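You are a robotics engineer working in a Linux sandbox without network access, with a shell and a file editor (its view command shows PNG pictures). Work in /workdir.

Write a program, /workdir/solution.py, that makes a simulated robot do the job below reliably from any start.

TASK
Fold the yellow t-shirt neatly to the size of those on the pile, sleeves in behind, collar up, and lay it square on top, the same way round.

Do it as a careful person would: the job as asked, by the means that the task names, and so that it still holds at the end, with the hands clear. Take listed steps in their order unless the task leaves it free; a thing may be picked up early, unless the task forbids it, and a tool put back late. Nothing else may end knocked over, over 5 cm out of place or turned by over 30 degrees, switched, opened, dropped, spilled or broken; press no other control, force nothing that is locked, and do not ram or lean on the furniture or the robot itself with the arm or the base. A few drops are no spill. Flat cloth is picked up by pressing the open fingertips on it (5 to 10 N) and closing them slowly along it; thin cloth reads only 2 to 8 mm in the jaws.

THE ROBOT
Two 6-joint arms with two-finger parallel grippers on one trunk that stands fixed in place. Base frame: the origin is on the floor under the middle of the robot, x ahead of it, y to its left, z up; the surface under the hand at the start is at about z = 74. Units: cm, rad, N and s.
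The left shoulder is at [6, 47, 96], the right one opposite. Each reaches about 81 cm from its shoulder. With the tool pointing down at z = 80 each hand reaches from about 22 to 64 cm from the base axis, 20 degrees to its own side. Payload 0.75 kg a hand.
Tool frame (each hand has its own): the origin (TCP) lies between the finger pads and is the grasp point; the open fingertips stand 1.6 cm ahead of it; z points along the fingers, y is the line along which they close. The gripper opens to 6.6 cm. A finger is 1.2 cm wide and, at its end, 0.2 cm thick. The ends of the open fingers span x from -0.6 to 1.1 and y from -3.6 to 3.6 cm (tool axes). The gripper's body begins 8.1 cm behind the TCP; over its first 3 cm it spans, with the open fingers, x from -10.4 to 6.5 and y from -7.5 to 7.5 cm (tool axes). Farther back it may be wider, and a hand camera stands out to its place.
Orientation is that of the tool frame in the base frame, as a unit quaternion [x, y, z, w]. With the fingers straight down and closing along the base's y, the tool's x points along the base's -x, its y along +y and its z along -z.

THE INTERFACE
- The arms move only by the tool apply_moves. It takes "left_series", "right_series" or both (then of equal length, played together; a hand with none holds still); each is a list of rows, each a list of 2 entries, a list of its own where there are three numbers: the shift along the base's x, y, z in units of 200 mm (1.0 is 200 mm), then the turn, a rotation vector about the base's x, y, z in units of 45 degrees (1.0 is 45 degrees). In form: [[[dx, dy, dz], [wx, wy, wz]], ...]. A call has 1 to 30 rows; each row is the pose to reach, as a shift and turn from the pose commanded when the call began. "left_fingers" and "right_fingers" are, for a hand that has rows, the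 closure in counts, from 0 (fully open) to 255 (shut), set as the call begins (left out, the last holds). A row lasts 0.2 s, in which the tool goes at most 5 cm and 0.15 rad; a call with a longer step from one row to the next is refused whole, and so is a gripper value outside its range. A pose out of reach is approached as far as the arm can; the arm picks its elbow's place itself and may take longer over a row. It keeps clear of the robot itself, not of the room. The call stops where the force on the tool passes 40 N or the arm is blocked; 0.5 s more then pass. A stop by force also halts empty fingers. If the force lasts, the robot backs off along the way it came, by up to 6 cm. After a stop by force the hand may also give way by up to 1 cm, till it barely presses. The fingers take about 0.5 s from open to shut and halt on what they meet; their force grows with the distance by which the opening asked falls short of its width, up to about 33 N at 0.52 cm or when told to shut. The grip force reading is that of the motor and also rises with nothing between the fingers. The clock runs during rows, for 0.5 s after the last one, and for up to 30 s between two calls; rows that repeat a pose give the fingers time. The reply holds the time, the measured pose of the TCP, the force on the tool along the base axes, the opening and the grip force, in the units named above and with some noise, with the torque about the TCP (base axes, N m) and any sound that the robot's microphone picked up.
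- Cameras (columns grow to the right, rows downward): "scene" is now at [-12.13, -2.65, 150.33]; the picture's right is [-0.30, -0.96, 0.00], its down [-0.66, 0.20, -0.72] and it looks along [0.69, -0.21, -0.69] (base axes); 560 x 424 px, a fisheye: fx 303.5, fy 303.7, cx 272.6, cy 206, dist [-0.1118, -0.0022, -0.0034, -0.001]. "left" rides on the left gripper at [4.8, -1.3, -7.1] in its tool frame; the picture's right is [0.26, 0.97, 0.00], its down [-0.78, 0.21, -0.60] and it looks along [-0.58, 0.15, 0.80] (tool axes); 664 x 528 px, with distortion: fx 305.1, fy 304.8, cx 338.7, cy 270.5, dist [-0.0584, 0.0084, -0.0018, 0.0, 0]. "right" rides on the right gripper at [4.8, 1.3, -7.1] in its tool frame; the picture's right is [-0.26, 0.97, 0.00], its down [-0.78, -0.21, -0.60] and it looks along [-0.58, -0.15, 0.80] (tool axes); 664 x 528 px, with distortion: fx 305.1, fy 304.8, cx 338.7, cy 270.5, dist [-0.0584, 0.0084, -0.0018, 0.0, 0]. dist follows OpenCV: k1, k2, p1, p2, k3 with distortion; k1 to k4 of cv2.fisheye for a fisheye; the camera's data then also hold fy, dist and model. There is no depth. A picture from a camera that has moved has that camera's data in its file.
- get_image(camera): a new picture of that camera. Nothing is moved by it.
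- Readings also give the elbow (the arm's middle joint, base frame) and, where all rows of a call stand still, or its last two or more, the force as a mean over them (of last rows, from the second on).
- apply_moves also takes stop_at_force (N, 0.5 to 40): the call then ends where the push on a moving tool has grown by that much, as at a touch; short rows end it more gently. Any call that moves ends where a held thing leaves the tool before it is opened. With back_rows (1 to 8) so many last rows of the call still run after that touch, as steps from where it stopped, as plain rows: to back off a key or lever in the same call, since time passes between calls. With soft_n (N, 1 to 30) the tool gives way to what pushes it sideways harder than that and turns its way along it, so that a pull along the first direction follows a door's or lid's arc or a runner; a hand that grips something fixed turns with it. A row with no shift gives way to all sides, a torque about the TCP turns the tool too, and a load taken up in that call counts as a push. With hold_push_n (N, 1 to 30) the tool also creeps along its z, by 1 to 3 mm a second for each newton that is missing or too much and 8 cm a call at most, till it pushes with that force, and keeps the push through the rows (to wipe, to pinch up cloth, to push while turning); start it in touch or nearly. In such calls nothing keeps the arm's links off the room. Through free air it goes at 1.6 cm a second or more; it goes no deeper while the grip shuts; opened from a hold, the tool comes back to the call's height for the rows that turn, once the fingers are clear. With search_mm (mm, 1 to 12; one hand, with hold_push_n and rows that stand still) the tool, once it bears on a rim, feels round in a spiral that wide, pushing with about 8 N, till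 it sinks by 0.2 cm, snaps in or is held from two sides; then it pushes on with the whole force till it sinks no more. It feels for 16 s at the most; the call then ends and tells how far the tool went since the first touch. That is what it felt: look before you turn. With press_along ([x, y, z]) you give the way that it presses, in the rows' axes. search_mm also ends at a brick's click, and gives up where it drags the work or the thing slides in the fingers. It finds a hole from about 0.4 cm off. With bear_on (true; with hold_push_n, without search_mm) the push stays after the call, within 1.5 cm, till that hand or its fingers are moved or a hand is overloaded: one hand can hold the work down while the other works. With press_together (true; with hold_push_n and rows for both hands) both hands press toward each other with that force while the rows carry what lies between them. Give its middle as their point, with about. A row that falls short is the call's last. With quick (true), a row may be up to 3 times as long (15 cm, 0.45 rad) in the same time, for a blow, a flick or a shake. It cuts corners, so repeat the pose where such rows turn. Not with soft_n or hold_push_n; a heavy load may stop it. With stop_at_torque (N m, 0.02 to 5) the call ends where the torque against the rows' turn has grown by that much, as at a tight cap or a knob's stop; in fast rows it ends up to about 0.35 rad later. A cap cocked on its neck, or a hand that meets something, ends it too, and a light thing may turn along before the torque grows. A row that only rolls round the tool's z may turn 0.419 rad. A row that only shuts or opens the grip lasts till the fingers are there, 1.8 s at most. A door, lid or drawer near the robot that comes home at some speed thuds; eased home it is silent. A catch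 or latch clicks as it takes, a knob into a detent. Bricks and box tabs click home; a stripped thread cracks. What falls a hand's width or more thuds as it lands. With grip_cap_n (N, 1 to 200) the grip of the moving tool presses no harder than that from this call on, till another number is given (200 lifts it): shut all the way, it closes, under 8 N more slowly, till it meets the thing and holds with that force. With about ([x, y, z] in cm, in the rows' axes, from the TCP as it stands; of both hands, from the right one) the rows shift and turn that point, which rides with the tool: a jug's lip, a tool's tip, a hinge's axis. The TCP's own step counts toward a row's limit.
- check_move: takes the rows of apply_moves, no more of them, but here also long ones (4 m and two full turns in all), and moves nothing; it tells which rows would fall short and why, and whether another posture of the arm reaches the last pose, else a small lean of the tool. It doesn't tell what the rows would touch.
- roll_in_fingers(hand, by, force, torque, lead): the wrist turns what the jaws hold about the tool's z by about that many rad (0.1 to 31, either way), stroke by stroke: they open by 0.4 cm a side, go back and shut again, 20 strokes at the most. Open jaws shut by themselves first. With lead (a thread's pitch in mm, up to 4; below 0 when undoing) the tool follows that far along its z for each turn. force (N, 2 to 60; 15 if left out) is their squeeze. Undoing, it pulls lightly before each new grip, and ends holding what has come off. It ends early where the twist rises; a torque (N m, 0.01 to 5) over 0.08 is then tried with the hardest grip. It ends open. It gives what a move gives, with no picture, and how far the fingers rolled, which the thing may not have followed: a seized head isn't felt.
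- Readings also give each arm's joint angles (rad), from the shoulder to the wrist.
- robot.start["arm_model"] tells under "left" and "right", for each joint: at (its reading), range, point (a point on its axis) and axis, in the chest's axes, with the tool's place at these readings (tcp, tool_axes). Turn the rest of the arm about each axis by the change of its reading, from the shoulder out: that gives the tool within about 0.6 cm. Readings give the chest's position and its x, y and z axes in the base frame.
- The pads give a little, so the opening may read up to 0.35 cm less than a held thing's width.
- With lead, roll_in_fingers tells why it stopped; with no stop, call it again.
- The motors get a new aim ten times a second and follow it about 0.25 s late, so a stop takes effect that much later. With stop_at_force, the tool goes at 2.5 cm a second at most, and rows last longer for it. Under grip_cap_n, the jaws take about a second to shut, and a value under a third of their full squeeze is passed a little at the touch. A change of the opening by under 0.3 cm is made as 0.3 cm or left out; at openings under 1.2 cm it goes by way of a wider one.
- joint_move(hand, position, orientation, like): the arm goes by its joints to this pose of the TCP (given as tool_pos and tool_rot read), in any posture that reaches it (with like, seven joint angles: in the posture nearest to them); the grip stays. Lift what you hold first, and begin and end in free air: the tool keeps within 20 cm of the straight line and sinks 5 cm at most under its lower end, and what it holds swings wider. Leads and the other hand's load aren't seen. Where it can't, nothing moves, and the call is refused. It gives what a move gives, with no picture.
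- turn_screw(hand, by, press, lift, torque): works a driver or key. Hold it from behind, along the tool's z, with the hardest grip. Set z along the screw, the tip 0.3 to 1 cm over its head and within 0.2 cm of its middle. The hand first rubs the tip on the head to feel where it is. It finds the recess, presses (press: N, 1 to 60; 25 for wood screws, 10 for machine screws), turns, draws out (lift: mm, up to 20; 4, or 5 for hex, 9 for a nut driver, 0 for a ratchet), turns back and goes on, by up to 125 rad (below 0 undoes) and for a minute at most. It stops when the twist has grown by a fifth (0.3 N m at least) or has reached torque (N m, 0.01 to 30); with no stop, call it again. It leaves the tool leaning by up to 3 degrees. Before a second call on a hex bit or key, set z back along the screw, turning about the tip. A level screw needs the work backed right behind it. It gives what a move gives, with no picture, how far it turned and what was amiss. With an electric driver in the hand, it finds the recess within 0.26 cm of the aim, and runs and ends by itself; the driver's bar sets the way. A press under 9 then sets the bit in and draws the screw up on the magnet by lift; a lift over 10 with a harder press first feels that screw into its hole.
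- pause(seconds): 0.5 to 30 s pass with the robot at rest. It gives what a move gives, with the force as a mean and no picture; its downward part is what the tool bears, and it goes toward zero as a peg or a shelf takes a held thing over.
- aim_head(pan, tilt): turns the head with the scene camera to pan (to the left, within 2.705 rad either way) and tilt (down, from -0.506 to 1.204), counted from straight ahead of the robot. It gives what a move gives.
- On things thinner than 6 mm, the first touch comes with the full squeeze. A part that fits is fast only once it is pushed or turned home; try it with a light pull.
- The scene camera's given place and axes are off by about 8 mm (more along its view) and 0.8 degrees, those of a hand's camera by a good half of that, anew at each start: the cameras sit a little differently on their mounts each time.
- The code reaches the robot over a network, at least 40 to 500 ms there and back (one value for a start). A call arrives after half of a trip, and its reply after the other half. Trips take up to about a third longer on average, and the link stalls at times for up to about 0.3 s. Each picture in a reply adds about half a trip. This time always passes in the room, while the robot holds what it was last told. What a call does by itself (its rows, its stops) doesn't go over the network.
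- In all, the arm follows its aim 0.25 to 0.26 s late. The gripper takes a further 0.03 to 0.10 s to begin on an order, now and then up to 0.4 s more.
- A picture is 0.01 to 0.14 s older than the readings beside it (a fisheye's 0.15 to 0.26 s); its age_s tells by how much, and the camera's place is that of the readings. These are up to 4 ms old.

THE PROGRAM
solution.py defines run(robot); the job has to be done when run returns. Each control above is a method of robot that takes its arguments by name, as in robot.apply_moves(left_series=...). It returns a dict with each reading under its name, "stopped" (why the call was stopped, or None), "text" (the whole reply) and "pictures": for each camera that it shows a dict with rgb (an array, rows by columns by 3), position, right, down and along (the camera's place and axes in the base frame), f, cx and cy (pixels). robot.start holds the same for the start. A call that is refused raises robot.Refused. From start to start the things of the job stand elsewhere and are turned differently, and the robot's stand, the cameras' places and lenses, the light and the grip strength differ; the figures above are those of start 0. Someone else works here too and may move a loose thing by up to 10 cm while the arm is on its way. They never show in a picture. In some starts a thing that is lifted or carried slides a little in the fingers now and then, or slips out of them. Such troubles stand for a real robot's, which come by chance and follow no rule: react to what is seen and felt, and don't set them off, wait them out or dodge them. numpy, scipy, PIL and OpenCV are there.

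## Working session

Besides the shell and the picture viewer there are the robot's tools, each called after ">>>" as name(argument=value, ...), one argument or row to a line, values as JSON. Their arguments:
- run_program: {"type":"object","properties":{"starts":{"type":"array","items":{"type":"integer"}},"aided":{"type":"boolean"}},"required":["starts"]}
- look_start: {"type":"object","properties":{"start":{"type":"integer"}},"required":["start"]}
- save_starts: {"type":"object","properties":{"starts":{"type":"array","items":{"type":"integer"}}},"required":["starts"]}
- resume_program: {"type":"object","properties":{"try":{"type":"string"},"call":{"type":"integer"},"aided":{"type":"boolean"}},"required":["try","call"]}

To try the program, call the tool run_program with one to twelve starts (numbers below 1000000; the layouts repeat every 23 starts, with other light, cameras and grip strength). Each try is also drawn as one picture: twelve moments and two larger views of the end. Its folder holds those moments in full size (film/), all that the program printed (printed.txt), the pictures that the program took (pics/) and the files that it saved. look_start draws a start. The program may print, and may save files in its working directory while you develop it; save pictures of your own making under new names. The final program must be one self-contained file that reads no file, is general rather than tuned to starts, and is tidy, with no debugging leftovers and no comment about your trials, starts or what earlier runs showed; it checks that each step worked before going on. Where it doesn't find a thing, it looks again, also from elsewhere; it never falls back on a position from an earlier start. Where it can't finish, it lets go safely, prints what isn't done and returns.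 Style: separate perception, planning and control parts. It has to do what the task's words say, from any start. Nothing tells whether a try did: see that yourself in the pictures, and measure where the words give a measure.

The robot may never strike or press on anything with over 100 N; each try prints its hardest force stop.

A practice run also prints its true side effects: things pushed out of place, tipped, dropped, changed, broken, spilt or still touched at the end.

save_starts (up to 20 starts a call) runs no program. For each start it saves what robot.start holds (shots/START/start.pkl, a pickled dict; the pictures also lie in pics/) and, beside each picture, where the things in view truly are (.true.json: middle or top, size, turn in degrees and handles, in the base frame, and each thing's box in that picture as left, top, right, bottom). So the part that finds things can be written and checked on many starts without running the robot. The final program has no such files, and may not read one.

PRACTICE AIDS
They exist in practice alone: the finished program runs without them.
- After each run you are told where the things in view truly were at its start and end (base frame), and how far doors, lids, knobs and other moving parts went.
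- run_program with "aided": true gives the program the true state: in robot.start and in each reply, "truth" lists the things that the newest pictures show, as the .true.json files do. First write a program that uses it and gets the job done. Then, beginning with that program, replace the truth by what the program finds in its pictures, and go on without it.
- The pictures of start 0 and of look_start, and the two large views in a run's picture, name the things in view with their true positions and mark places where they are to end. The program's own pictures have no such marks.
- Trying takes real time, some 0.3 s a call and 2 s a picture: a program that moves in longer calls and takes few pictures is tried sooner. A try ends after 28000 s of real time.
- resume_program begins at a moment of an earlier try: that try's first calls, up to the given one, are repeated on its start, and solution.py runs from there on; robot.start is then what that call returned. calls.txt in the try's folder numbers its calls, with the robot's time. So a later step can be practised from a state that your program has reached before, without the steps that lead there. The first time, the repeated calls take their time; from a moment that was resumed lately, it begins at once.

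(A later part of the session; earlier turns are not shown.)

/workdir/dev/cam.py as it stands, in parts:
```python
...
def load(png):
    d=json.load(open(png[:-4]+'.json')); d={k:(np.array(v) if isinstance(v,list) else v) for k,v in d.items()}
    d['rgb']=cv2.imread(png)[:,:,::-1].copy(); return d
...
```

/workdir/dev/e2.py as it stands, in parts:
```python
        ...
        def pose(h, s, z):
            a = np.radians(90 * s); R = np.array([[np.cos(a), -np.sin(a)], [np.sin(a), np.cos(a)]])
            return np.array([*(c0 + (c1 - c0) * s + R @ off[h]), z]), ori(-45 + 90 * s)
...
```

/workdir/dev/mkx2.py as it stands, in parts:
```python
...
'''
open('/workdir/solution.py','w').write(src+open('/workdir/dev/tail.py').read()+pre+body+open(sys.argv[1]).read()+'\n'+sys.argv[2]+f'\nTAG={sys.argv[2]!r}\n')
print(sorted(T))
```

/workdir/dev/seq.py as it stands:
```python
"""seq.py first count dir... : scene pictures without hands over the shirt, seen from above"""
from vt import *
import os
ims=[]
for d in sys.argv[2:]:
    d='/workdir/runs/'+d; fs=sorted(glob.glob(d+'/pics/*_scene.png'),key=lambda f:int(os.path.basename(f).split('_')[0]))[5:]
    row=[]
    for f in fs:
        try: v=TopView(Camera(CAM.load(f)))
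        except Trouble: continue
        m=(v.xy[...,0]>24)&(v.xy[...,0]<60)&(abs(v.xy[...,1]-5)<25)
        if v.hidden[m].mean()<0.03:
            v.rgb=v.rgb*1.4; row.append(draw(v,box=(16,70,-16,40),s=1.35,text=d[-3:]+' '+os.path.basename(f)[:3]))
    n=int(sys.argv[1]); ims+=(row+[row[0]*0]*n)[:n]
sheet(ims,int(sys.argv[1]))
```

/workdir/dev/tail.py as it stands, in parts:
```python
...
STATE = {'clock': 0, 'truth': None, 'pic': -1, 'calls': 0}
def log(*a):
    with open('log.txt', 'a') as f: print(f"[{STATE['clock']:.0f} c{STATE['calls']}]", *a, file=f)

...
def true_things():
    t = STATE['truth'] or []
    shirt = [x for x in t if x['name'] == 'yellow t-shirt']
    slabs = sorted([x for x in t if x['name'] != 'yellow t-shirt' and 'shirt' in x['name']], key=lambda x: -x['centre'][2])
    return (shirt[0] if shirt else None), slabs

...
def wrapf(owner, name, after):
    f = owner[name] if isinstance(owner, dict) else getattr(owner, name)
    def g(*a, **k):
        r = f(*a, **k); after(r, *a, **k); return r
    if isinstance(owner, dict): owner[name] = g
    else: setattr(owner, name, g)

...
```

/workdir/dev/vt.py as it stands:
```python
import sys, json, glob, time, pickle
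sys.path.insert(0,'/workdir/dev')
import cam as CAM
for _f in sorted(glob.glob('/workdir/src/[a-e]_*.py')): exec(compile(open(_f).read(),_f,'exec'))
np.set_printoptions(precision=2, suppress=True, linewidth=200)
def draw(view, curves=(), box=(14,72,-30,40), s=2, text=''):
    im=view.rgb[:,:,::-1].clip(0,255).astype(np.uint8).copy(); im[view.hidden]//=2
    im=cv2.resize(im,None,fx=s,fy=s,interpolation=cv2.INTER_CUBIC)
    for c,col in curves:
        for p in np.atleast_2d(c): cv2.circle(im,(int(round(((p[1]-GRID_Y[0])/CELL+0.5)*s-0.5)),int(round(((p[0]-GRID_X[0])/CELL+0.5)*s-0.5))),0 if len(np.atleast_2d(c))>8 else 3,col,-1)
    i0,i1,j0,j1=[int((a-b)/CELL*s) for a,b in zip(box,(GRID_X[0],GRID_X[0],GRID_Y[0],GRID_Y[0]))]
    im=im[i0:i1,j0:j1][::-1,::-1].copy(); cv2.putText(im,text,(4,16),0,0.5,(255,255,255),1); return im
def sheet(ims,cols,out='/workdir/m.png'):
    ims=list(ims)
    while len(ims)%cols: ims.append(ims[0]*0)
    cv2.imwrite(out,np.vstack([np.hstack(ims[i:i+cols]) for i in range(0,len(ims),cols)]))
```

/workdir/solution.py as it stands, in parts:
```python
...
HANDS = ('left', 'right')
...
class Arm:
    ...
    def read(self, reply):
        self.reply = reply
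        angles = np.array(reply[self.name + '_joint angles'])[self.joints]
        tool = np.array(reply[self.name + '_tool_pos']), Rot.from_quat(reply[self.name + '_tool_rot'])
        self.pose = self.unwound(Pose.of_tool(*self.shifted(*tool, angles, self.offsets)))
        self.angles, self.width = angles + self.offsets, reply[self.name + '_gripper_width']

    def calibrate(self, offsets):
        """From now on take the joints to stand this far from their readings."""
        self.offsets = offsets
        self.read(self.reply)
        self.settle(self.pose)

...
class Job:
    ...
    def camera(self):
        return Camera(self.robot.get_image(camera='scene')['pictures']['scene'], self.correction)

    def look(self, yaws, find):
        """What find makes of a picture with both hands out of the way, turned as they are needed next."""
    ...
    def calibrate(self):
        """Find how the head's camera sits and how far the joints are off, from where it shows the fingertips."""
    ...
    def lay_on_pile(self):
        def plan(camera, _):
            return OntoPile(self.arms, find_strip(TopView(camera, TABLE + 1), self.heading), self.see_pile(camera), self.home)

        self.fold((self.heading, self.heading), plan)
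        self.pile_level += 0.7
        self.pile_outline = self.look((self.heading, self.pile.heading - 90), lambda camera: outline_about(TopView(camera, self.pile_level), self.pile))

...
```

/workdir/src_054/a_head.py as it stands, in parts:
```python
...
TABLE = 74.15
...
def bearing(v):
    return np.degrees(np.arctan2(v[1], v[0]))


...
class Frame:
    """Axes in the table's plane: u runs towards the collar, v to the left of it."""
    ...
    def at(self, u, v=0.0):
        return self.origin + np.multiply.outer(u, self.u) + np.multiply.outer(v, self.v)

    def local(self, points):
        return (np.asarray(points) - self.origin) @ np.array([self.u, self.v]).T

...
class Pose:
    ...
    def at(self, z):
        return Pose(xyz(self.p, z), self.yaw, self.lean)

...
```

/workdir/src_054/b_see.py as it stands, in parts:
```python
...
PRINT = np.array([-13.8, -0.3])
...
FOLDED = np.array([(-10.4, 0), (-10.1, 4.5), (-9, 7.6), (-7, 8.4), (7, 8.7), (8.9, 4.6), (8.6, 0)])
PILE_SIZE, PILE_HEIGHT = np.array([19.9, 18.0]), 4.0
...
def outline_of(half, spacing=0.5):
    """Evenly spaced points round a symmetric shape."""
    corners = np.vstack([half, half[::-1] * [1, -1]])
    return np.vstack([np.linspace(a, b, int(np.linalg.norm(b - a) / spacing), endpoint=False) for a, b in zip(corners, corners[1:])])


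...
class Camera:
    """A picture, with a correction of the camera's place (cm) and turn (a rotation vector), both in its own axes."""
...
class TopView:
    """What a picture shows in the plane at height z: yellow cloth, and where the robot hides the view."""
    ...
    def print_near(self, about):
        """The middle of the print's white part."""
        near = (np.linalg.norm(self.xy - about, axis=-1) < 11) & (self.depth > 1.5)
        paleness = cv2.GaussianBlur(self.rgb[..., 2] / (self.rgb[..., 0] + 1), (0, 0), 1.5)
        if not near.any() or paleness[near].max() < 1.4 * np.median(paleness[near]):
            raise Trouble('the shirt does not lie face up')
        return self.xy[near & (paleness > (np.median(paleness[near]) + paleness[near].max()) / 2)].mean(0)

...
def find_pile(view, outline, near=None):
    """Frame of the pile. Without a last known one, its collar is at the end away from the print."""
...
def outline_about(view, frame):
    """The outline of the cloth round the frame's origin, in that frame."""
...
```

```bash
cd /workdir && python dev/seq.py 5 054_start556 054_start562 054_start555 && cp m.png m1.png && python dev/fin.py 054 && cp m.png m2.png; cat runs/054_start556/calls.txt | cut -c1-110 | sed -n 55,118p; cat dev/tail.py; cat dev/t12.py
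```

```text
55 100.3 s apply_moves
56 101.8 s apply_moves
57 103.3 s apply_moves
58 104.6 s apply_moves
59 106.3 s apply_moves
60 110.3 s apply_moves
61 110.4 s get_image
62 113.5 s apply_moves
63 115.1 s apply_moves
64 115.9 s apply_moves
65 117.0 s apply_moves
66 118.2 s apply_moves
67 119.4 s apply_moves
68 120.6 s apply_moves
69 121.8 s apply_moves
70 123.0 s apply_moves
71 124.6 s apply_moves
72 126.4 s apply_moves
73 126.5 s get_image
74 129.4 s apply_moves
75 131.0 s apply_moves
76 131.8 s apply_moves
77 132.8 s apply_moves
78 134.2 s apply_moves
79 135.4 s apply_moves
80 137.0 s apply_moves
81 139.0 s apply_moves
82 139.1 s get_image
83 142.1 s apply_moves
84 142.2 s get_image
85 146.6 s apply_moves
86 146.7 s get_image
87 148.3 s apply_moves
88 150.1 s apply_moves
89 151.6 s apply_moves
90 154.0 s apply_moves
91 156.0 s apply_moves
92 158.2 s apply_moves
93 159.5 s apply_moves
94 161.5 s apply_moves
95 163.6 s apply_moves
96 164.9 s apply_moves
97 166.5 s apply_moves
98 171.8 s apply_moves
99 173.2 s apply_moves
100 173.4 s get_image
101 177.1 s apply_moves
102 178.7 s apply_moves
103 179.5 s apply_moves
104 180.5 s apply_moves
105 182.0 s apply_moves
106 183.4 s apply_moves
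107 184.8 s apply_moves
108 186.3 s apply_moves
109 187.9 s apply_moves
110 190.1 s apply_moves
111 190.2 s get_image
112 193.5 s apply_moves
113 195.1 s apply_moves
114 195.9 s apply_moves
115 196.9 s apply_moves
116 198.1 s apply_moves
117 199.3 s apply_moves
118 200.9 s apply_moves


# ================= development only
import traceback
np.set_printoptions(precision=1, suppress=True, linewidth=200)
STATE = {'clock': 0, 'truth': None, 'pic': -1, 'calls': 0}
def log(*a):
    with open('log.txt', 'a') as f: print(f"[{STATE['clock']:.0f} c{STATE['calls']}]", *a, file=f)

class Proxy:
    def __init__(self, robot): self._r = robot; self.start = robot.start; self.Refused = robot.Refused
    def __getattr__(self, name):
        f = getattr(self._r, name)
        def call(**kw):
            r = f(**kw); STATE['calls'] += 1; STATE['clock'] = r.get('clock', STATE['clock'])
            if name == 'get_image' and r.get('truth'): STATE['truth'] = r['truth']
            return r
        return call

def true_things():
    t = STATE['truth'] or []
    shirt = [x for x in t if x['name'] == 'yellow t-shirt']
    slabs = sorted([x for x in t if x['name'] != 'yellow t-shirt' and 'shirt' in x['name']], key=lambda x: -x['centre'][2])
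    return (shirt[0] if shirt else None), slabs

def fs(f): return f'({f.origin[0]:.1f},{f.origin[1]:.1f},{f.heading:.0f})'
def wrapf(owner, name, after):
    f = owner[name] if isinstance(owner, dict) else getattr(owner, name)
    def g(*a, **k):
        r = f(*a, **k); after(r, *a, **k); return r
    if isinstance(owner, dict): owner[name] = g
    else: setattr(owner, name, g)

def state(hands):
    return ' | '.join(f"{h[0]} {a.pose.p} e{a.pose.p - a.goal.p} y{a.pose.yaw:.0f} l{np.hypot(*a.pose.lean):.0f} w{a.width}" for h, a in hands.arms.items())
def on_shirt(r, *a, **k):
    s, _ = true_things()
    log('shirt', fs(r), 'share %.2f' % STATE['share'], *(['neck err', r.moved(-0.7).local(s['neck'][:2]), 'top', s['top_z'], 'hem', r.local(np.array(s['own_corners'])[:2, :2]).ravel()] if s else []))
    if s: log('tips', r.local(np.array(s['own_corners'])[2:, :2]).ravel())
def on_pile(r, *a, **k):
    _, slabs = true_things()
    log('pile', fs(r), *[f"true {r.offset(Frame(s['centre'][:2], s['yaw'] + 90))}" for s in slabs])
G = globals()
wrapf(G, 'find_shirt', on_shirt); wrapf(G, 'find_pile', on_pile)
def on_collar(r, *a):
    s, _ = true_things(); log('collar', fs(r), *(['neck err', r.moved(-0.7).local(s['neck'][:2])] if s else []))
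wrapf(G, 'find_collar', on_collar); wrapf(G, 'find_strip', on_collar)
wrapf(G, 'find_hem_corner', lambda r, v, shirt, *a: log('corner', shirt.local(r.origin)))
wrapf(Hands, 'spread', lambda r, self, hands, *a: log('spread', hands))
wrapf(Hands, 'pick_up', lambda r, self, fold, t: log('picked', type(fold).__name__, bool(r), *[a.width for a in self.arms.values()]))
wrapf(TopView, 'fit', lambda r, *a: STATE.update(share=r[1]))
wrapf(Hands, 'shove', lambda r, self, arm, stroke: (log('shoved', r.p, round(r.yaw), 'aim', stroke[-1].p)))
wrapf(G, 'plan_push', lambda p, *a: log('push', p and f'way {p.way} len {p.length:.1f} drift {p.drift:.0f} turn {p.bend * p.length:.0f} aside {p.aside:.1f} side {np.array(a[-1][p.way])}'))
wrapf(Hands, 'play', lambda r, self, *a, **k: r and log('STOP', r.replace('out of reach, approached as far as the arm can', '')[:150], state(self)))
wrapf(Hands, 'pinch', lambda r, self, *a: log('pinch', state(self)))
wrapf(Hands, 'carry', lambda r, self, *a: log('laid', r, state(self)))
wrapf(TopView, 'new_cloth', lambda r, *a: r > 2 and log('new cloth', r))


def onplane(cam, uv, z):
    p = cam.picture; K = np.array([[p['f'], 0, p['cx']], [0, p['fy'], p['cy']], [0, 0, 1]])
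    n = cv2.fisheye.undistortPoints(np.asarray(uv, float).reshape(-1, 1, 2), K, np.array(p['dist'], float)).reshape(-1, 2)
    d = np.c_[n, np.ones(len(n))] @ cam.axes
    return cam.place + d * ((z - cam.place[2]) / d[:, 2:])

def truth_correction(pic, t):
    cam0 = Camera(pic); v = TopView(cam0); sp = np.array([.8, .8, .8, .014, .014, .014])
    c = np.array(t['own_corners'])[:, :2]; tf = Frame((c[0] + c[1]) / 2, bearing(c[1] - c[0]) - 90).moved(LENGTH)
    o = outline_of(PATTERN); o = o[v.sample(v.hidden, tf.at(*o.T)) < 0.5]; o = o[tf.at(*o.T)[:, 0] > 25]
    P = np.c_[tf.at(*o.T), np.full(len(o), 74.55)]
    res = lambda x: np.r_[v.sample(v.depth, onplane(cam0, Camera(pic, x * sp).pixel(P), v.z)[:, :2]) / 0.8, x]
    x = np.zeros(6)
    for f in (3, 0.7): x = least_squares(res, x, 0.05, loss='soft_l1', f_scale=f).x
    return x * sp

def on_calibrated(r, job):
    if USE_TRUTH:
        pic = job.look((-90, 90), lambda c: c).picture; s, _ = true_things()
        if s:
            x = truth_correction(pic, s); P = np.array([[30, 10, 74.5], [55, 10, 74.5], [37, -17, 74.5], [45, -45, 74.5]])
            d = onplane(Camera(pic, job.correction), Camera(pic, x).pixel(P), 74.5) - P
            log('calibration error', d[:, :2].ravel(), 'raw', (onplane(Camera(pic), Camera(pic, x).pixel(P), 74.5) - P)[:, :2].ravel())
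            np.save('corr_true.npy', x)
            
    np.save('corr.npy', job.correction)
wrapf(Job, 'calibrate', on_calibrated)
wrapf(G, 'fit_calibration', lambda r, s, u: log('calibrated', len(s), r[0] * [1, 1, 1, 57, 57, 57], *[np.degrees(o) for o in r[1].values()]))
def on_outline(r, view, frame):
    s, slabs = true_things(); log('outline', r.min(0), r.max(0))
    if s:
        top = Frame(slabs[0]['centre'][:2], slabs[0]['yaw'] + 90)
        log('packet neck', top.local(s['neck'][:2]), 'centre', top.local(s['centre'][:2]), 'corners', top.local(np.array(s['corners'])[:, :2]).ravel(), 'hem', top.local(np.array(s['own_corners'])[:2, :2]).ravel(), 'top', s['top_z'], 'pile moved', frame.offset(top))
wrapf(G, 'outline_about', on_outline)

def close_up(job, name='close'):
    hands, p = job.hands, job.pile
    hands.travel({'right': Pose(xyz(p.at(1.5), 106), p.heading, -20 * p.u)}, OPEN)
    hands.stay(['right'], 1)
    pic = job.robot.get_image(camera='right')['pictures']['right']; arm = hands.arms['right']; r = arm.reply
    import pickle
    pickle.dump(dict(pic=pic, read=(r['right_tool_pos'], r['right_tool_rot']), true=(arm.pose.tcp, arm.pose.rotation.as_quat()), things=true_things(), pile=(*p.origin, p.heading)), open(name + '.pkl', 'wb'))

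def packet(tag):
    s, slabs = true_things()
    if s and slabs:
        top = Frame(slabs[0]['centre'][:2], slabs[0]['yaw'] + 90)
        log(tag, 'neck', top.local(s['neck'][:2]), 'centre', top.local(s['centre'][:2]), 'corners', top.local(np.array(s['corners'])[:, :2]).ravel(), 'hem', top.local(np.array(s['own_corners'])[:2, :2]).ravel(), 'top', s['top_z'])
        return s, top
    return None, None

wrapf(G, 'lies_flat_beside', lambda r, *a: log('flat', r))
wrapf(G, 'left_shoulder_is_smooth', lambda r, *a: log('smooth', r))
wrapf(G, 'shoulder_droop', lambda r, *a: log('droop', round(r, 2)))
wrapf(Job, '__init__', lambda r, self, robot: STATE.update(job=self))
plain_run = run
def run(robot):
    pan = robot.start['head pan, tilt']
    v = min(KEYS or [(0, 0, 0)], key=lambda e: abs(e[0] - pan[0]) + abs(e[1] - pan[1]))[2]
    G.update(variant(v)); log('variant', v, variant(v))
    try:
        plain_run(Proxy(robot)); job = STATE['job']
        close_up(job); job.look((-60, job.arms['right'].goal.yaw), job.see_pile); packet('END')
    except Exception:
        log('Traceback', traceback.format_exc()[-200:] if 'Trouble' in traceback.format_exc() else traceback.format_exc()[-700:])
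"""t12.py runs : packet table"""
import sys,re,glob,os,numpy as np
M=int(os.environ.get("M",2))
num=lambda s:np.array(list(map(float,s.split())))
for r in sys.argv[1:]:
  R=[]
  for d in sorted(glob.glob(f'/workdir/runs/{r}_start*')):
    try:
        L=open(d+'/log.txt').read().splitlines(); V=int([l for l in L if '] variant' in l][0].split()[3])
        pk=[l for l in L if re.search(r'\] (%s) '%os.environ.get('T','before|packet'),l)][0]; g=lambda k:num(re.search(k+r' \[(.*?)\]',pk)[1])
        sh=num([l for l in L if '] shirt' in l][-1].split('hem [')[1][:-1])
        C=g('corners').reshape(4,2); far=np.sort(C[C[:,0]>0][:,1]); near=np.sort(C[C[:,0]<0][:,1])
        R.append((V,int(d.split('start')[1]),np.diff(far)[0],np.diff(near)[0],far.mean(),near.mean(),g('neck')[1],g('neck')[0],C[C[:,0]<0][:,0].mean(),*sh[1::2],*g('hem')[1::2],g('hem')[::2].mean(),float(re.search(r'top (\S+)',pk)[1])))
    except Exception as e: print(d[-11:],type(e).__name__)
  R=np.array(sorted(R,key=lambda r:(r[0]%M,r[0])))
  print(r,'V start far near  farc nearc neckv necku nearu  sL    sR   hemL  hemR  hemu   top')
  for x in R: print('%3d %3d '%tuple(x[:2])+' '.join('%5.1f'%y for y in x[2:]))
  for m in range(M): print('med ',m,' '+' '.join('%5.1f'%y for y in np.median(R[R[:,0]%M==m][:,2:],0)))
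```

View /workdir/m1.png

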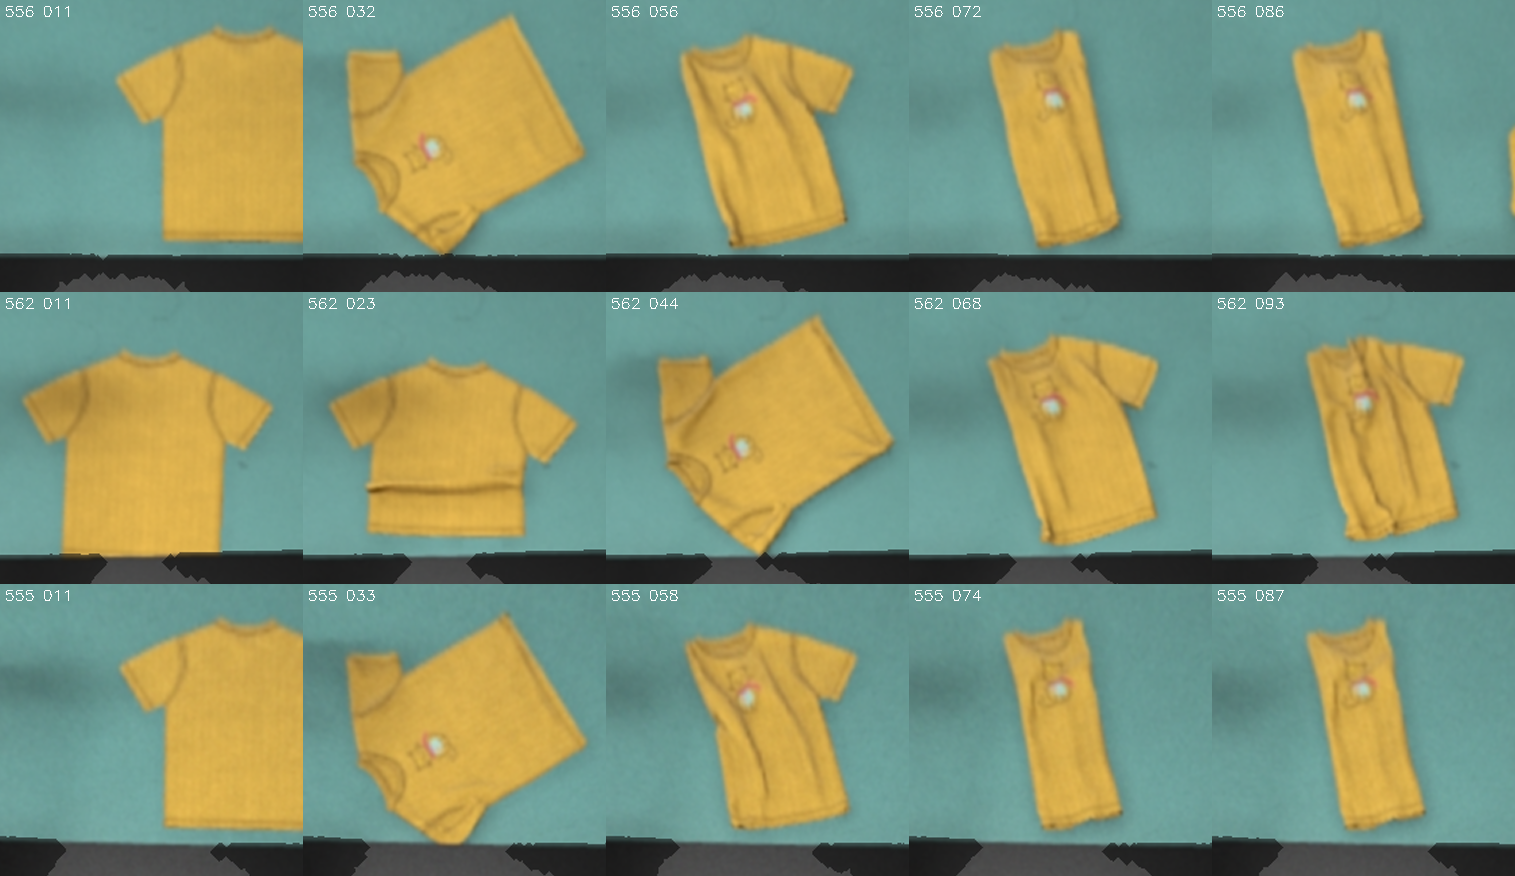

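View /workdir/m2.png

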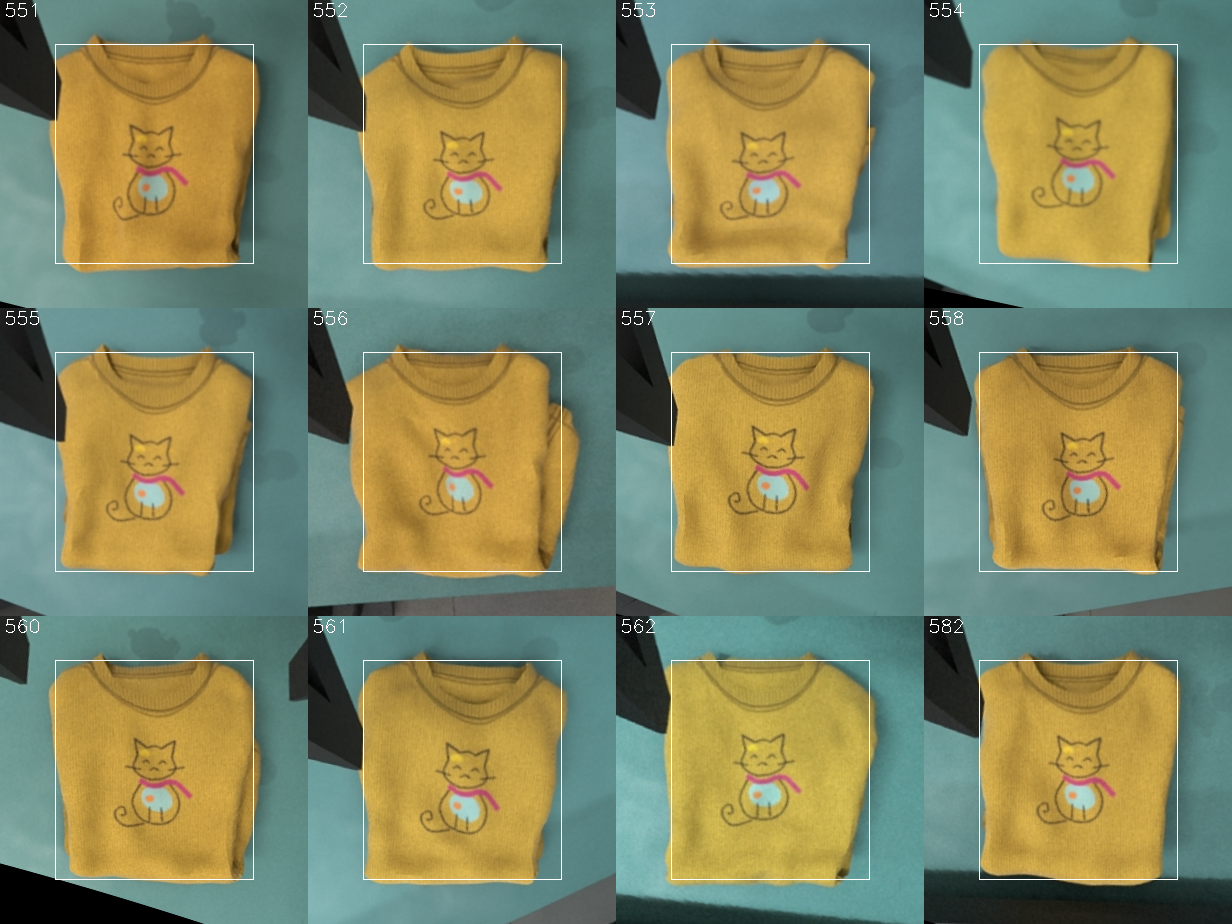

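```bash
cd /workdir && cat dev/vt.py | head -40; cat > dev/insp.py <<'E'
from vt import *
import os
for d in sorted(glob.glob(f'/workdir/runs/{sys.argv[1]}_start*')):
    f=sorted(glob.glob(d+'/pics/*_right.png'),key=lambda f:int(os.path.basename(f).split('_')[0]))[-1]
    pic=CAM.load(f); cam=Camera(pic); view=TopView(cam,TABLE+PILE_HEIGHT+1.5)
    lab,n=ndimage.label(view.cloth); m=lab==np.argmax([0]+[np.sum((lab==i)&(np.linalg.norm(view.xy-cam.place[:2],axis=-1)<25)) for i in range(1,n+1)])
    near=Frame(view.xy[m].mean(0),bearing(np.array(pic['down'])[:2]))
    p=find_pile(view,outline_of(FOLDED),near); o=outline_about(view,p)
    e=p.at(*PRINT+[PILE_SIZE[0]/2+0.6,0])
    print(d[-3:],np.round(np.ptp(o,axis=0)-PILE_SIZE,1),np.round(p.local(view.print_near(e))-p.local(e),1))
E
python dev/insp.py 054; T=END M=1 python dev/t12.py 053; T=END M=1 python dev/t12.py 052
```

```text
import sys, json, glob, time, pickle
sys.path.insert(0,'/workdir/dev')
import cam as CAM
for _f in sorted(glob.glob('/workdir/src/[a-e]_*.py')): exec(compile(open(_f).read(),_f,'exec'))
np.set_printoptions(precision=2, suppress=True, linewidth=200)
def draw(view, curves=(), box=(14,72,-30,40), s=2, text=''):
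    im=view.rgb[:,:,::-1].clip(0,255).astype(np.uint8).copy(); im[view.hidden]//=2
    im=cv2.resize(im,None,fx=s,fy=s,interpolation=cv2.INTER_CUBIC)
    for c,col in curves:
        for p in np.atleast_2d(c): cv2.circle(im,(int(round(((p[1]-GRID_Y[0])/CELL+0.5)*s-0.5)),int(round(((p[0]-GRID_X[0])/CELL+0.5)*s-0.5))),0 if len(np.atleast_2d(c))>8 else 3,col,-1)
    i0,i1,j0,j1=[int((a-b)/CELL*s) for a,b in zip(box,(GRID_X[0],GRID_X[0],GRID_Y[0],GRID_Y[0]))]
    im=im[i0:i1,j0:j1][::-1,::-1].copy(); cv2.putText(im,text,(4,16),0,0.5,(255,255,255),1); return im
def sheet(ims,cols,out='/workdir/m.png'):
    ims=list(ims)
    while len(ims)%cols: ims.append(ims[0]*0)
    cv2.imwrite(out,np.vstack([np.hstack(ims[i:i+cols]) for i in range(0,len(ims),cols)]))
551 [2.2 0.9] [-1.   0.2]
552 [1.9 0.6] [-0.3 -0.2]
553 [1.3 0.8] [-0.6 -0. ]
554 [ 1.1 -0.5] [-0.   0.4]
555 [ 0.6 -0.7] [-0.5  0.1]
556 [1.4 3. ] [ 0.  -0.2]
557 [0.9 0.2] [ 0.3 -0.6]
558 [0.9 0.6] [-0.3 -0.4]
560 [1.1 1. ] [0.1 0.2]
561 [0.9 0.7] [-0.8 -0.6]
562 [2.6 1.5] [0.5 0.4]
582 [ 1.3 -0.1] [ 0.1 -0.3]
053 V start far near  farc nearc neckv necku nearu  sL    sR   hemL  hemR  hemu   top
  0 540  19.6  13.3  -0.9   0.1  -1.5  10.1  -9.4   2.9  -0.5   3.5  -6.0   6.2  82.1
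  0 541  17.5  15.1  -0.3  -0.4   0.7   9.9  -9.3   3.0  -3.5   4.4  -4.7   5.2  81.8
  0 542  19.0  15.6   0.5   0.2   0.5  10.4  -9.2   5.5  -0.5   1.7  -8.8   5.2  81.9
  0 543  18.4  14.9   0.4   0.4  -0.2   9.6  -9.8   3.4  -2.7   3.0  -6.2   5.0  81.9
  0 544  17.1  13.8  -0.0   0.7   0.4   9.1  -9.6   1.8  -0.5   2.5  -5.0   5.6  82.1
  0 545  19.5  13.0  -0.8  -0.1  -1.5  10.3  -9.9   2.8   0.8   5.0  -3.1   5.1  82.1
  0 546  20.6  14.7  -0.1  -0.1  -1.1   9.8  -9.4   2.7  -0.4   3.6  -4.0   5.9  82.0
  0 547  17.9  15.0  -0.5   0.3  -1.2  10.1  -8.9   3.8  -0.8   5.2  -4.7   5.8  82.1
  0 548  15.7  12.9   1.2  -0.5   0.9  10.0 -10.0   1.3  -1.0   5.0  -6.6   5.9  82.2
  0 549  16.8  13.6  -0.6  -0.1  -0.5   9.8  -9.8  -0.6  -1.7   2.2  -5.2   6.0  81.8
  0 550  16.3  14.0  -1.2   0.0  -0.9   9.5  -9.7   2.1  -3.9   6.4  -3.9   5.6  82.1
  0 559  19.4  13.5  -0.1  -0.5   0.5  10.4  -9.6   2.3   0.6   4.8  -7.3   5.2  82.2
med  0   18.1  13.9  -0.2  -0.0  -0.3   9.9  -9.6   2.8  -0.7   4.0  -5.1   5.6  82.1
052 V start far near  farc nearc neckv necku nearu  sL    sR   hemL  hemR  hemu   top
  0 513  17.2  14.5  -0.1   0.2   0.1   9.3  -9.9   1.4  -0.4   2.9  -5.7   3.4  82.4
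  1 516  17.7  13.2  -0.7   0.5  -0.3   9.9  -9.7   0.8  -0.5   3.6  -5.4   5.2  82.3
  2 517  18.7  14.9   0.2   0.4   0.1   9.5  -9.8   2.4  -1.9   6.9  -5.0   4.8  82.1
  3 519  17.5  15.2   2.8   0.5   4.4  10.5  -9.8   4.0  -3.2   5.9  -6.0   4.8  82.2
  4 503  20.6  14.9   1.1   0.4   1.4  10.5  -9.8   2.1  -0.4   3.4  -4.6   5.0  82.0
  5 502  18.7  15.9   1.2   0.1   0.4   9.7  -9.9   5.0  -2.3   7.1  -5.8   4.5  82.7
  6 514  18.7  13.7   0.7   1.5   2.6  10.3  -9.3  -0.3  -2.5   5.1  -4.7   6.4  81.7
  7 530  17.6  14.3  -0.3  -0.1  -0.7  10.3  -9.6   2.4   0.5   5.1  -1.5   6.3  81.8
  8 531  18.3  15.0  -0.2   0.4  -1.1   9.6 -10.0   2.4  -1.7   5.8  -5.3   5.3  81.8
  9 532  19.5  14.7  -0.4   1.1  -0.3   9.3  -9.8   2.6  -0.8   4.0  -4.8   5.0  82.1
 10 533  14.5  14.0   0.9   0.0  -1.2   9.7  -9.4   2.4  -0.9   5.0  -6.0   4.1  82.6
 11 534  19.8  16.4  -0.3   0.2   0.5   9.9  -9.8   3.8  -1.9   5.4  -6.4   5.2  81.9
med  0   18.5  14.8   0.0   0.4   0.1   9.8  -9.8   2.4  -1.3   5.1  -5.3   5.0  82.1
```

```bash
cd /workdir && cat > dev/w18.py <<'E'
USE_TRUTH = False
VARIANTS = VARS
def variant(v):
    return dict(V=v)
def hang(r, self, way, **k):
    if isinstance(STATE.get('fold'), OntoPile) and STATE['n'] is not None:
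        STATE['n'] += 1
        if STATE['n'] in (1, 3, 5):
            STATE['job'].camera(); s, _ = true_things(); l, r = (self.arms[h].pose.p for h in HANDS)
            f = Frame((l + r)[:2] / 2, self.arms['left'].goal.yaw + 90)
            if s: log('hang', STATE['n'], 'z %.1f %.1f' % (l[2], r[2]), f.local(l[:2]), *[np.r_[f.local(q[:2]), q[2] - l[2]] for q in s['own_corners'] + [s['neck']]])
wrapf(Hands, 'pick_up', lambda r, self, fold, t: STATE.update(fold=fold, n=0))
wrapf(Hands, 'follow', hang)
def plain_run(robot):
    var = min(VARIANTS, key=lambda e: abs(e[0] - robot.start['clock']))[1]; log('var', var, robot.start['clock'])
    for k, v in var.items(): setattr(OntoPile, k, v)
    job = Job(robot); job.calibrate(); job.heading = 15
    job.look((15, 15), lambda c: c); s, slabs = true_things()
    job.pile = job.home = Frame(slabs[0]['centre'][:2], slabs[0]['yaw'] + 90)
    job.lay_on_pile()
E
cat > dev/mk3.py <<'E'
"""mk3.py variant.py try 'call: dict' ... : resume build; the variant is picked by the call's clock"""
import sys, glob
clock={int(l.split()[0]):float(l.split()[1]) for l in open(f'/workdir/runs/{sys.argv[2]}/calls.txt') if l.split()[0].isdigit()}
V=[(clock[k],v) for k,v in eval(sys.argv[3]).items()]
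src=''.join(open(f).read() for f in sorted(glob.glob('/workdir/src/[a-e]_*.py')))
t=open('/workdir/dev/tail.py').read().replace("pan = robot.start['head pan, tilt']","pan = (0, 0)")
open('/workdir/solution.py','w').write(src+t+f'\nKEYS=[]\nVARS={V}\n'+open(sys.argv[1]).read()); print(V)
E
python dev/mk3.py dev/w18.py 054_start556 "{81:{},83:dict(ASIDE=4.3),84:dict(SLANT=0.8)}"; head -3 runs/054_start556/calls.txt
```

```text
[(139.0, {}), (142.1, {'ASIDE': 4.3}), (142.2, {'SLANT': 0.8})]
1 1.3 s aim_head
2 4.7 s apply_moves
3 4.8 s get_image
```

>>> resume_program(
  try="054_start556",
  call=81,
  aided=true,
)

```text
start 556: the program ran to its end; ended at 195 s after 37 calls; force stops 0; side effects: hw pile was pushed out of place; picture: runs/055_start556/film.png
truly, at the start (base frame, cm): yellow t-shirt middle [45.6, -6.0, 74.2], its own corners (two of the hem, then the upper outer ends) [[25.1, -21.1, 74.2], [25.1, 9.1, 74.3], [55.7, 17.0, 74.3], [55.7, -29.0, 74.3]], the middle of its top edge [63.6, -6.0, 74.2], 100% lying open; folded yellow t-shirt middle [35.7, -41.7, 77.0], turned -95.0 degrees; folded yellow t-shirt middle [36.2, -42.4, 75.0], turned -97.0 degrees
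truly, at the end (base frame, cm): yellow t-shirt middle [35.8, -17.9, 79.4], its own corners (two of the hem, then the upper outer ends) [[42.0, -10.6, 79.1], [41.4, -24.2, 78.5], [41.3, -16.9, 78.5], [41.5, -16.1, 78.5]], the middle of its top edge [47.1, -17.6, 78.2], 33% lying open; folded yellow t-shirt middle [36.4, -17.7, 77.0], turned -90.0 degrees; folded yellow t-shirt middle [37.3, -18.8, 75.0], turned -90.0 degrees
```

>>> resume_program(
  try="054_start556",
  call=83,
  aided=true,
)

```text
start 556: the program ran to its end; ended at 205 s after 42 calls; force stops 0; side effects: hw pile was pushed out of place; picture: runs/056_start556/film.png
truly, at the start (base frame, cm): yellow t-shirt middle [45.6, -6.0, 74.2], its own corners (two of the hem, then the upper outer ends) [[25.1, -21.1, 74.2], [25.1, 9.1, 74.3], [55.7, 17.0, 74.3], [55.7, -29.0, 74.3]], the middle of its top edge [63.6, -6.0, 74.2], 100% lying open; folded yellow t-shirt middle [35.7, -41.7, 77.0], turned -95.0 degrees; folded yellow t-shirt middle [36.2, -42.4, 75.0], turned -97.0 degrees
truly, at the end (base frame, cm): yellow t-shirt middle [35.5, -18.0, 79.5], its own corners (two of the hem, then the upper outer ends) [[41.9, -9.4, 78.5], [41.7, -23.2, 78.5], [40.4, -16.7, 79.2], [41.7, -15.1, 78.4]], the middle of its top edge [46.2, -19.5, 78.2], 33% lying open; folded yellow t-shirt middle [36.4, -17.7, 77.0], turned -90.0 degrees; folded yellow t-shirt middle [37.3, -18.8, 75.0], turned -90.0 degrees
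```

>>> resume_program(
  try="054_start556",
  call=84,
  aided=true,
)

```text
start 556: the program ran to its end; ended at 199 s after 37 calls; force stops 0; side effects: hw pile was pushed out of place; picture: runs/057_start556/film.png
truly, at the start (base frame, cm): yellow t-shirt middle [45.6, -6.0, 74.2], its own corners (two of the hem, then the upper outer ends) [[25.1, -21.1, 74.2], [25.1, 9.1, 74.3], [55.7, 17.0, 74.3], [55.7, -29.0, 74.3]], the middle of its top edge [63.6, -6.0, 74.2], 100% lying open; folded yellow t-shirt middle [35.7, -41.7, 77.0], turned -95.0 degrees; folded yellow t-shirt middle [36.2, -42.4, 75.0], turned -97.0 degrees
truly, at the end (base frame, cm): yellow t-shirt middle [36.0, -17.7, 79.4], its own corners (two of the hem, then the upper outer ends) [[41.3, -11.2, 78.4], [42.4, -25.1, 78.7], [40.7, -17.0, 78.6], [43.5, -13.3, 78.3]], the middle of its top edge [46.9, -19.1, 79.5], 33% lying open; folded yellow t-shirt middle [36.4, -17.7, 77.0], turned -90.0 degrees; folded yellow t-shirt middle [37.3, -18.8, 75.0], turned -90.0 degrees
```

```bash
cd /workdir && for r in 055 056 057; do grep -E "var |picked|hang|END|spread|collar|shirt" runs/${r}_start556/log.txt | cut -c1-230; echo; done; cat dev/cu.py | head -30; python dev/cu.py 05[567]
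```

```text
[0 c0] var {} 139.0
[156 c13] shirt (62.3,16.6,14) share 0.94 neck err [-0.1  0.1] top 76.7 hem [-37.9   5.  -37.3  -3.4]
[156 c13] collar (62.0,16.5,13) neck err [0.2 0.1]
[166 c18] picked OntoPile True 0.62 0.65
[168 c20] hang 1 z 96.0 94.8 [0.1 2.9] [ -1.2   8.1 -15.2] [ -0.7  -5.7 -16.8] [ -0.7   1.4 -15.8] [ -1.7   2.  -14.5] [  3.7   2.  -19. ]
[173 c23] hang 3 z 99.7 100.6 [0.  3.1] [ -0.8   5.3 -16.3] [ -0.9  -6.6 -14.7] [ -0.2  -0.2 -14.2] [ -1.3   0.3 -14.7] [  4.2  -0.2 -17.8]
[176 c26] hang 5 z 87.4 88.1 [-0.   3.3] [ 6.8  6.3 -9.2] [ 5.4 -6.6 -9. ] [ 6.2  0.5 -9.2] [ 5.5  1.4 -8.9] [ 10.7  -0.7 -13.2]
[195 c37] END neck [10.7  0.1] centre [-0.6 -0.2] corners [ 7.2 10.8 -9.3  7.4 -8.5 -9.4  8.8 -9.2] hem [ 5.6  7.1  5.  -6.5] top 81.9

[0 c0] var {'ASIDE': 4.3} 142.1
[159 c13] shirt (62.3,16.6,14) share 0.94 neck err [-0.1  0.1] top 76.7 hem [-37.9   5.1 -37.3  -3.3]
[159 c13] collar (62.0,16.5,13) neck err [0.2 0.1]
[170 c19] spread ['right']
[176 c23] picked OntoPile True 0.62 0.5
[179 c25] hang 1 z 96.0 95.7 [-0.1  4.2] [ -1.2   7.8 -15.6] [  0.3  -5.2 -16.5] [ -0.    0.1 -14. ] [ -1.1   1.5 -14.8] [  3.6  -1.4 -18. ]
[183 c28] hang 3 z 99.6 100.3 [0.  4.3] [ -0.5   6.2 -16.3] [  0.3  -5.6 -15.7] [ -0.1  -0.3 -13.4] [ -1.    0.7 -15. ] [  3.9  -2.6 -17.5]
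[186 c31] hang 5 z 87.4 88.1 [0.1 4.4] [ 7.1  6.9 -9.8] [ 6.9 -6.1 -8.9] [ 5.5  0.8 -8.4] [ 6.7  1.3 -9.2] [ 10.6  -2.3 -13.2]
[205 c42] END neck [ 9.8 -1.8] centre [-0.9 -0.3] corners [ -9.4   7.9  -9.6  -8.4   7.3 -10.9   7.2  10.3] hem [ 5.5  8.3  5.3 -5.5] top 82.3

[0 c0] var {'SLANT': 0.8} 142.2
[160 c13] shirt (62.3,16.6,14) share 0.94 neck err [-0.1  0.1] top 76.7 hem [-37.9   5.1 -37.3  -3.3]
[160 c13] collar (62.0,16.5,13) neck err [0.2 0.2]
[170 c18] picked OntoPile True 0.48 0.52
[172 c20] hang 1 z 95.7 94.9 [-0.   3.1] [ -0.9   8.7 -14.9] [ -0.4  -6.7 -17.5] [ -0.7   0.9 -14.7] [ -0.7   3.7 -15.6] [  3.5   0.3 -18.9]
[176 c23] hang 3 z 100.1 100.6 [-0.  3.] [ -0.6   4.9 -16.2] [ -0.6  -7.1 -16.2] [ -0.2   0.6 -13.8] [  0.7   2.1 -16.2] [  5.1  -2.3 -17.7]
[180 c26] hang 5 z 87.3 88.3 [0.1 3.3] [ 6.7  6.1 -9.2] [ 7.2 -7.5 -9.2] [ 5.6  0.6 -8.9] [ 8.3  3.5 -9.1] [ 12.1  -2.5 -12.4]
[198 c37] END neck [10.5 -1.4] centre [-0.4  0. ] corners [-9.3  8.3 -8.8 -8.8  8.2 -9.3  7.2 11.1] hem [ 4.9  6.5  6.  -7.4] top 82.0

"""cu.py run : rectified hand-camera close-ups with the true top slab's outline"""
from vt import *
import os
def pinhole(pic,place,axes,P):
    x,y,z=np.moveaxis((P-place)@axes.T,-1,0); x,y=x/z,y/z
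    k1,k2,p1,p2,k3=pic['dist']; r2=x*x+y*y; g=1+k1*r2+k2*r2**2+k3*r2**3
    xd=x*g+2*p1*x*y+p2*(r2+2*x*x); yd=y*g+p1*(r2+2*y*y)+2*p2*x*y
    return np.stack([pic['f']*xd+pic['cx'],pic['fy']*yd+pic['cy']],-1)
def closeup(d,z=79.6,S=8,R=15,name='close'):
    c=pickle.load(open(d+f'/{name}.pkl','rb')); pic=c['pic']
    p0,r0=np.array(c['read'][0]),Rot.from_quat(c['read'][1]); p1,r1=np.array(c['true'][0]),Rot.from_quat(c['true'][1])
    dr=r1*r0.inv(); place=p1+dr.apply(np.array(pic['position'])-p0); axes=dr.apply([pic[k] for k in('right','down','along')])
    s,slabs=c['things']
    top=Frame(slabs[0]['centre'][:2],slabs[0]['yaw']+90) if slabs else Frame(c['pile'][:2],c['pile'][2])
    u,v=np.meshgrid(np.arange(R,-R,-1/S),np.arange(R,-R,-1/S),indexing='ij')
    P=np.dstack([top.at(u,v),np.full(u.shape,z)])
    px=pinhole(pic,place,axes,P).astype(np.float32)
    im=cv2.remap(pic['rgb'][:,:,::-1].copy(),px[...,0],px[...,1],cv2.INTER_LINEAR)
    im=np.clip(im*(200/np.percentile(im.max(-1),98)),0,255).astype(np.uint8)
    f=lambda q:(int((R-q[1])*S),int((R-q[0])*S))
    cv2.rectangle(im,f((9.95,9)),f((-9.95,-9)),(255,255,255),1)
    cv2.rectangle(im,f((11.45,10.5)),f((-11.45,-10.5)),(0,0,255),1)
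    if s:
        for q in top.local(np.array(s['corners'])[:,:2]): cv2.circle(im,f(q),3,(255,0,0),-1)
        for q in top.local(np.array(s['own_corners'])[:,:2]): cv2.circle(im,f(q),3,(0,255,0),-1)
        cv2.circle(im,f(top.local(s['neck'][:2])),3,(255,0,255),-1)
    cv2.putText(im,d.split('start')[1],(4,16),0,0.6,(255,255,255),1)
    return im
if __name__=='__main__':
    ds=sorted(glob.glob(f'/workdir/runs/{sys.argv[1]}_start*'),key=lambda d:int(d.split('start')[1]))
```

View /workdir/m.png

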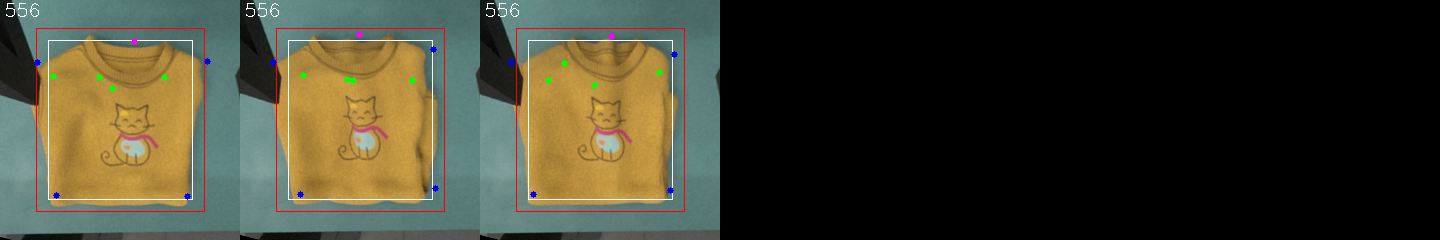

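```bash
cd /workdir && cp /dev/null /tmp/x; cat src/[a-e]_*.py > solution.py; sed -n 46,86p runs/054_start562/calls.txt | awk '{printf "%s:%s:%s  ", $1,$2,substr($4,1,3)}'; echo; cat > dev/ss.py <<'E'
import glob,re,sys,numpy as np
rows=[]
for d in sorted(glob.glob('/workdir/runs/0[345]*_start*')):
    try: L=open(d+'/log.txt').read().splitlines()
    except Exception: continue
    i=[k for k,l in enumerate(L) if 'picked FirstSide True' in l]
    j=[k for k,l in enumerate(L) if 'picked SecondSide True' in l]
    if not i or not j: continue
    seg=L[i[-1]:j[-1]+1]
    p=[tuple(map(float,re.findall(r' w([\d.]+)',l))) for l in seg if '] pinch' in l]
    held=tuple(map(float,L[j[-1]].split()[-2:]))
    after=[l for l in L[j[-1]:] if '] tips' in l][:1]; hem=[l for l in L[j[-1]:] if '] shirt' in l and 'hem' in l][:1]
    rows.append((d.split('/')[-1],p,held,after[0].split('tips')[1] if after else '',hem[0].split('hem')[1] if hem else ''))
print(len(rows))
for r in rows:
    if len(r[1])>1 or r[1][0][0]<0.38: print(r[0][:3],r[0][-3:],' '.join('%.2f/%.2f'%x for x in r[1]),'held',r[2],r[3],r[4])
f=np.array([r[1][0] for r in rows]); print(np.percentile(f,[2,10,25,50,75,90],axis=0).T)
E
python dev/ss.py; python - <<'E'
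import json,glob
f=sorted(glob.glob('/workdir/shots/*/pics/000_scene.true.json'))[0]; print(open(f).read()[:1800].replace('\n','').replace('  ',''))
E
```

```text
46:75.9:app  47:79.0:app  48:81.0:app  49:83.2:app  50:85.6:app  51:88.0:app  52:89.1:app  53:89.2:get  54:90.5:app  55:92.1:app  56:97.4:app  57:98.6:app  58:98.6:get  59:103.3:app  60:103.3:get  61:105.0:app  62:106.7:app  63:107.9:app  64:108.8:app  65:110.0:app  66:111.6:app  67:113.4:app  68:114.5:app  69:115.5:app  70:116.9:app  71:118.4:app  72:120.2:app  73:121.4:app  74:122.3:app  75:123.7:app  76:124.9:app  77:126.0:app  78:129.6:app  79:129.6:get  80:134.0:app  81:134.0:get  82:135.7:app  83:137.4:app  84:138.2:app  85:140.8:app  86:141.9:app  
105
032 t13 0.34/0.58 held (0.34, 0.36)   [-38.1   1.9 -37.3  -0.6]
032 t15 0.37/0.39 held (0.37, 0.37)   [-37.7  -3.9 -35.4  -4.6]
032 t17 0.32/0.43 held (0.32, 0.4)   [-37.2  -0.1 -36.5  -2.9]
032 t20 0.35/0.38 held (0.35, 0.35)   [-37.7   0.  -36.2  -0.4]
037 t15 0.37/0.49 held (0.37, 0.46)   [-37.8   2.4 -37.7  -1.1]
039 rt1 0.31/0.42 held (0.31, 0.39)   [-37.9   4.  -36.9  -4.3]
039 t21 0.30/0.44 held (0.3, 0.41)   [-38.1   4.6 -37.6  -6.7]
039 rt3 0.24/0.44 0.32/0.44 held (0.32, 0.4)   [-37.9   2.  -38.1  -3.2]
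041 310 0.35/0.65 held (0.34, 0.31)   [-37.2   1.6 -37.1  -1.3]
041 312 0.35/0.62 held (0.35, 0.46)   [-37.   3. -37.  -4.]
046 401 0.36/0.56 held (0.36, 0.32)   [-37.2   0.2 -36.6   0.1]
046 410 0.35/0.49 held (0.32, 0.43)   [-38.2   4.1 -37.6  -0.6]
048 415 0.35/0.46 held (0.35, 0.43)  [-6.3  1.9 -8.6 -2. ]  [-37.3   3.8 -36.7  -4.2]
048 418 0.37/0.40 held (0.37, 0.4)  [-7.2  4.5 -9.9 -2.5]  [-38.    5.2 -38.1  -3. ]
048 421 0.30/0.37 0.32/0.37 0.39/0.37 held (0.37, 0.37)  [ -6.4   1.4 -11.   -0.7]  [-38.1   3.6 -36.5  -3.6]
052 516 0.37/0.43 held (0.37, 0.4)  [-6.4  2.1 -7.6 -6.5]  [-37.8   0.8 -37.4  -0.5]
052 517 0.32/0.53 0.41/0.51 held (0.39, 0.46)  [-6.1 -2.1 -8.8 -3.2]  [-37.8   2.4 -36.7  -1.9]
052 530 0.47/0.65 0.34/0.34 held (0.34, 0.34)  [-8.7  3.  -9.2 -2.1]  [-38.2   2.4 -37.7   0.4]
052 531 0.33/0.50 0.33/0.47 0.47/0.47 held (0.42, 0.45)  [-6.5  1.7 -9.4 -5.5]  [-37.7   2.4 -36.6  -1.8]
053 544 0.35/0.46 held (0.34, 0.43)  [-6.6  3.9 -9.4 -1.7]  [-37.7   1.8 -37.6  -0.5]
053 550 0.32/0.46 0.39/0.46 held (0.39, 0.41)  [-7.3  2.4 -8.3 -3.4]  [-37.7   2.  -37.6  -4. ]
053 559 0.37/0.31 held (0.34, 0.31)  [-5.9  4.1 -9.4 -2.7]  [-38.5   2.3 -37.    0.6]
[[0.3008 0.35   0.4    0.44   0.48   0.542 ]
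 [0.32   0.36   0.42   0.45   0.5    0.56  ]]
{"time_s": 0.0, "things": [{"name": "yellow t-shirt", "centre": [50.6, -11.0, 74.2], "corners": [[60.7, 12.0, 74.3], [30.1, 4.1, 74.3], [30.1, -26.1, 74.2], [60.7, -34.0, 74.3]], "top_z": 74.8, "own_corners": [[30.1, -26.1, 74.2], [30.1, 4.1, 74.3], [60.7, 12.0, 74.3], [60.7, -34.0, 74.3]], "lies_open": 1.0, "neck": [68.6, -11.0, 74.2], "box": [172, 203, 311, 311]}, {"name": "folded yellow t-shirt", "centre": [45.3, -44.9, 77.0], "size": [18.0, 19.9, 2.0], "yaw": -90.0, "tilt": 0, "foot_top_z": [76.0, 78.1], "box": [315, 207, 379, 255]}, {"name": "folded yellow t-shirt", "centre": [45.9, -45.5, 75.0], "size": [18.0, 19.9, 2.0], "yaw": -93.0, "tilt": 0, "foot_top_z": [73.7, 76.2], "box": [318, 226, 378, 256]}]}
```

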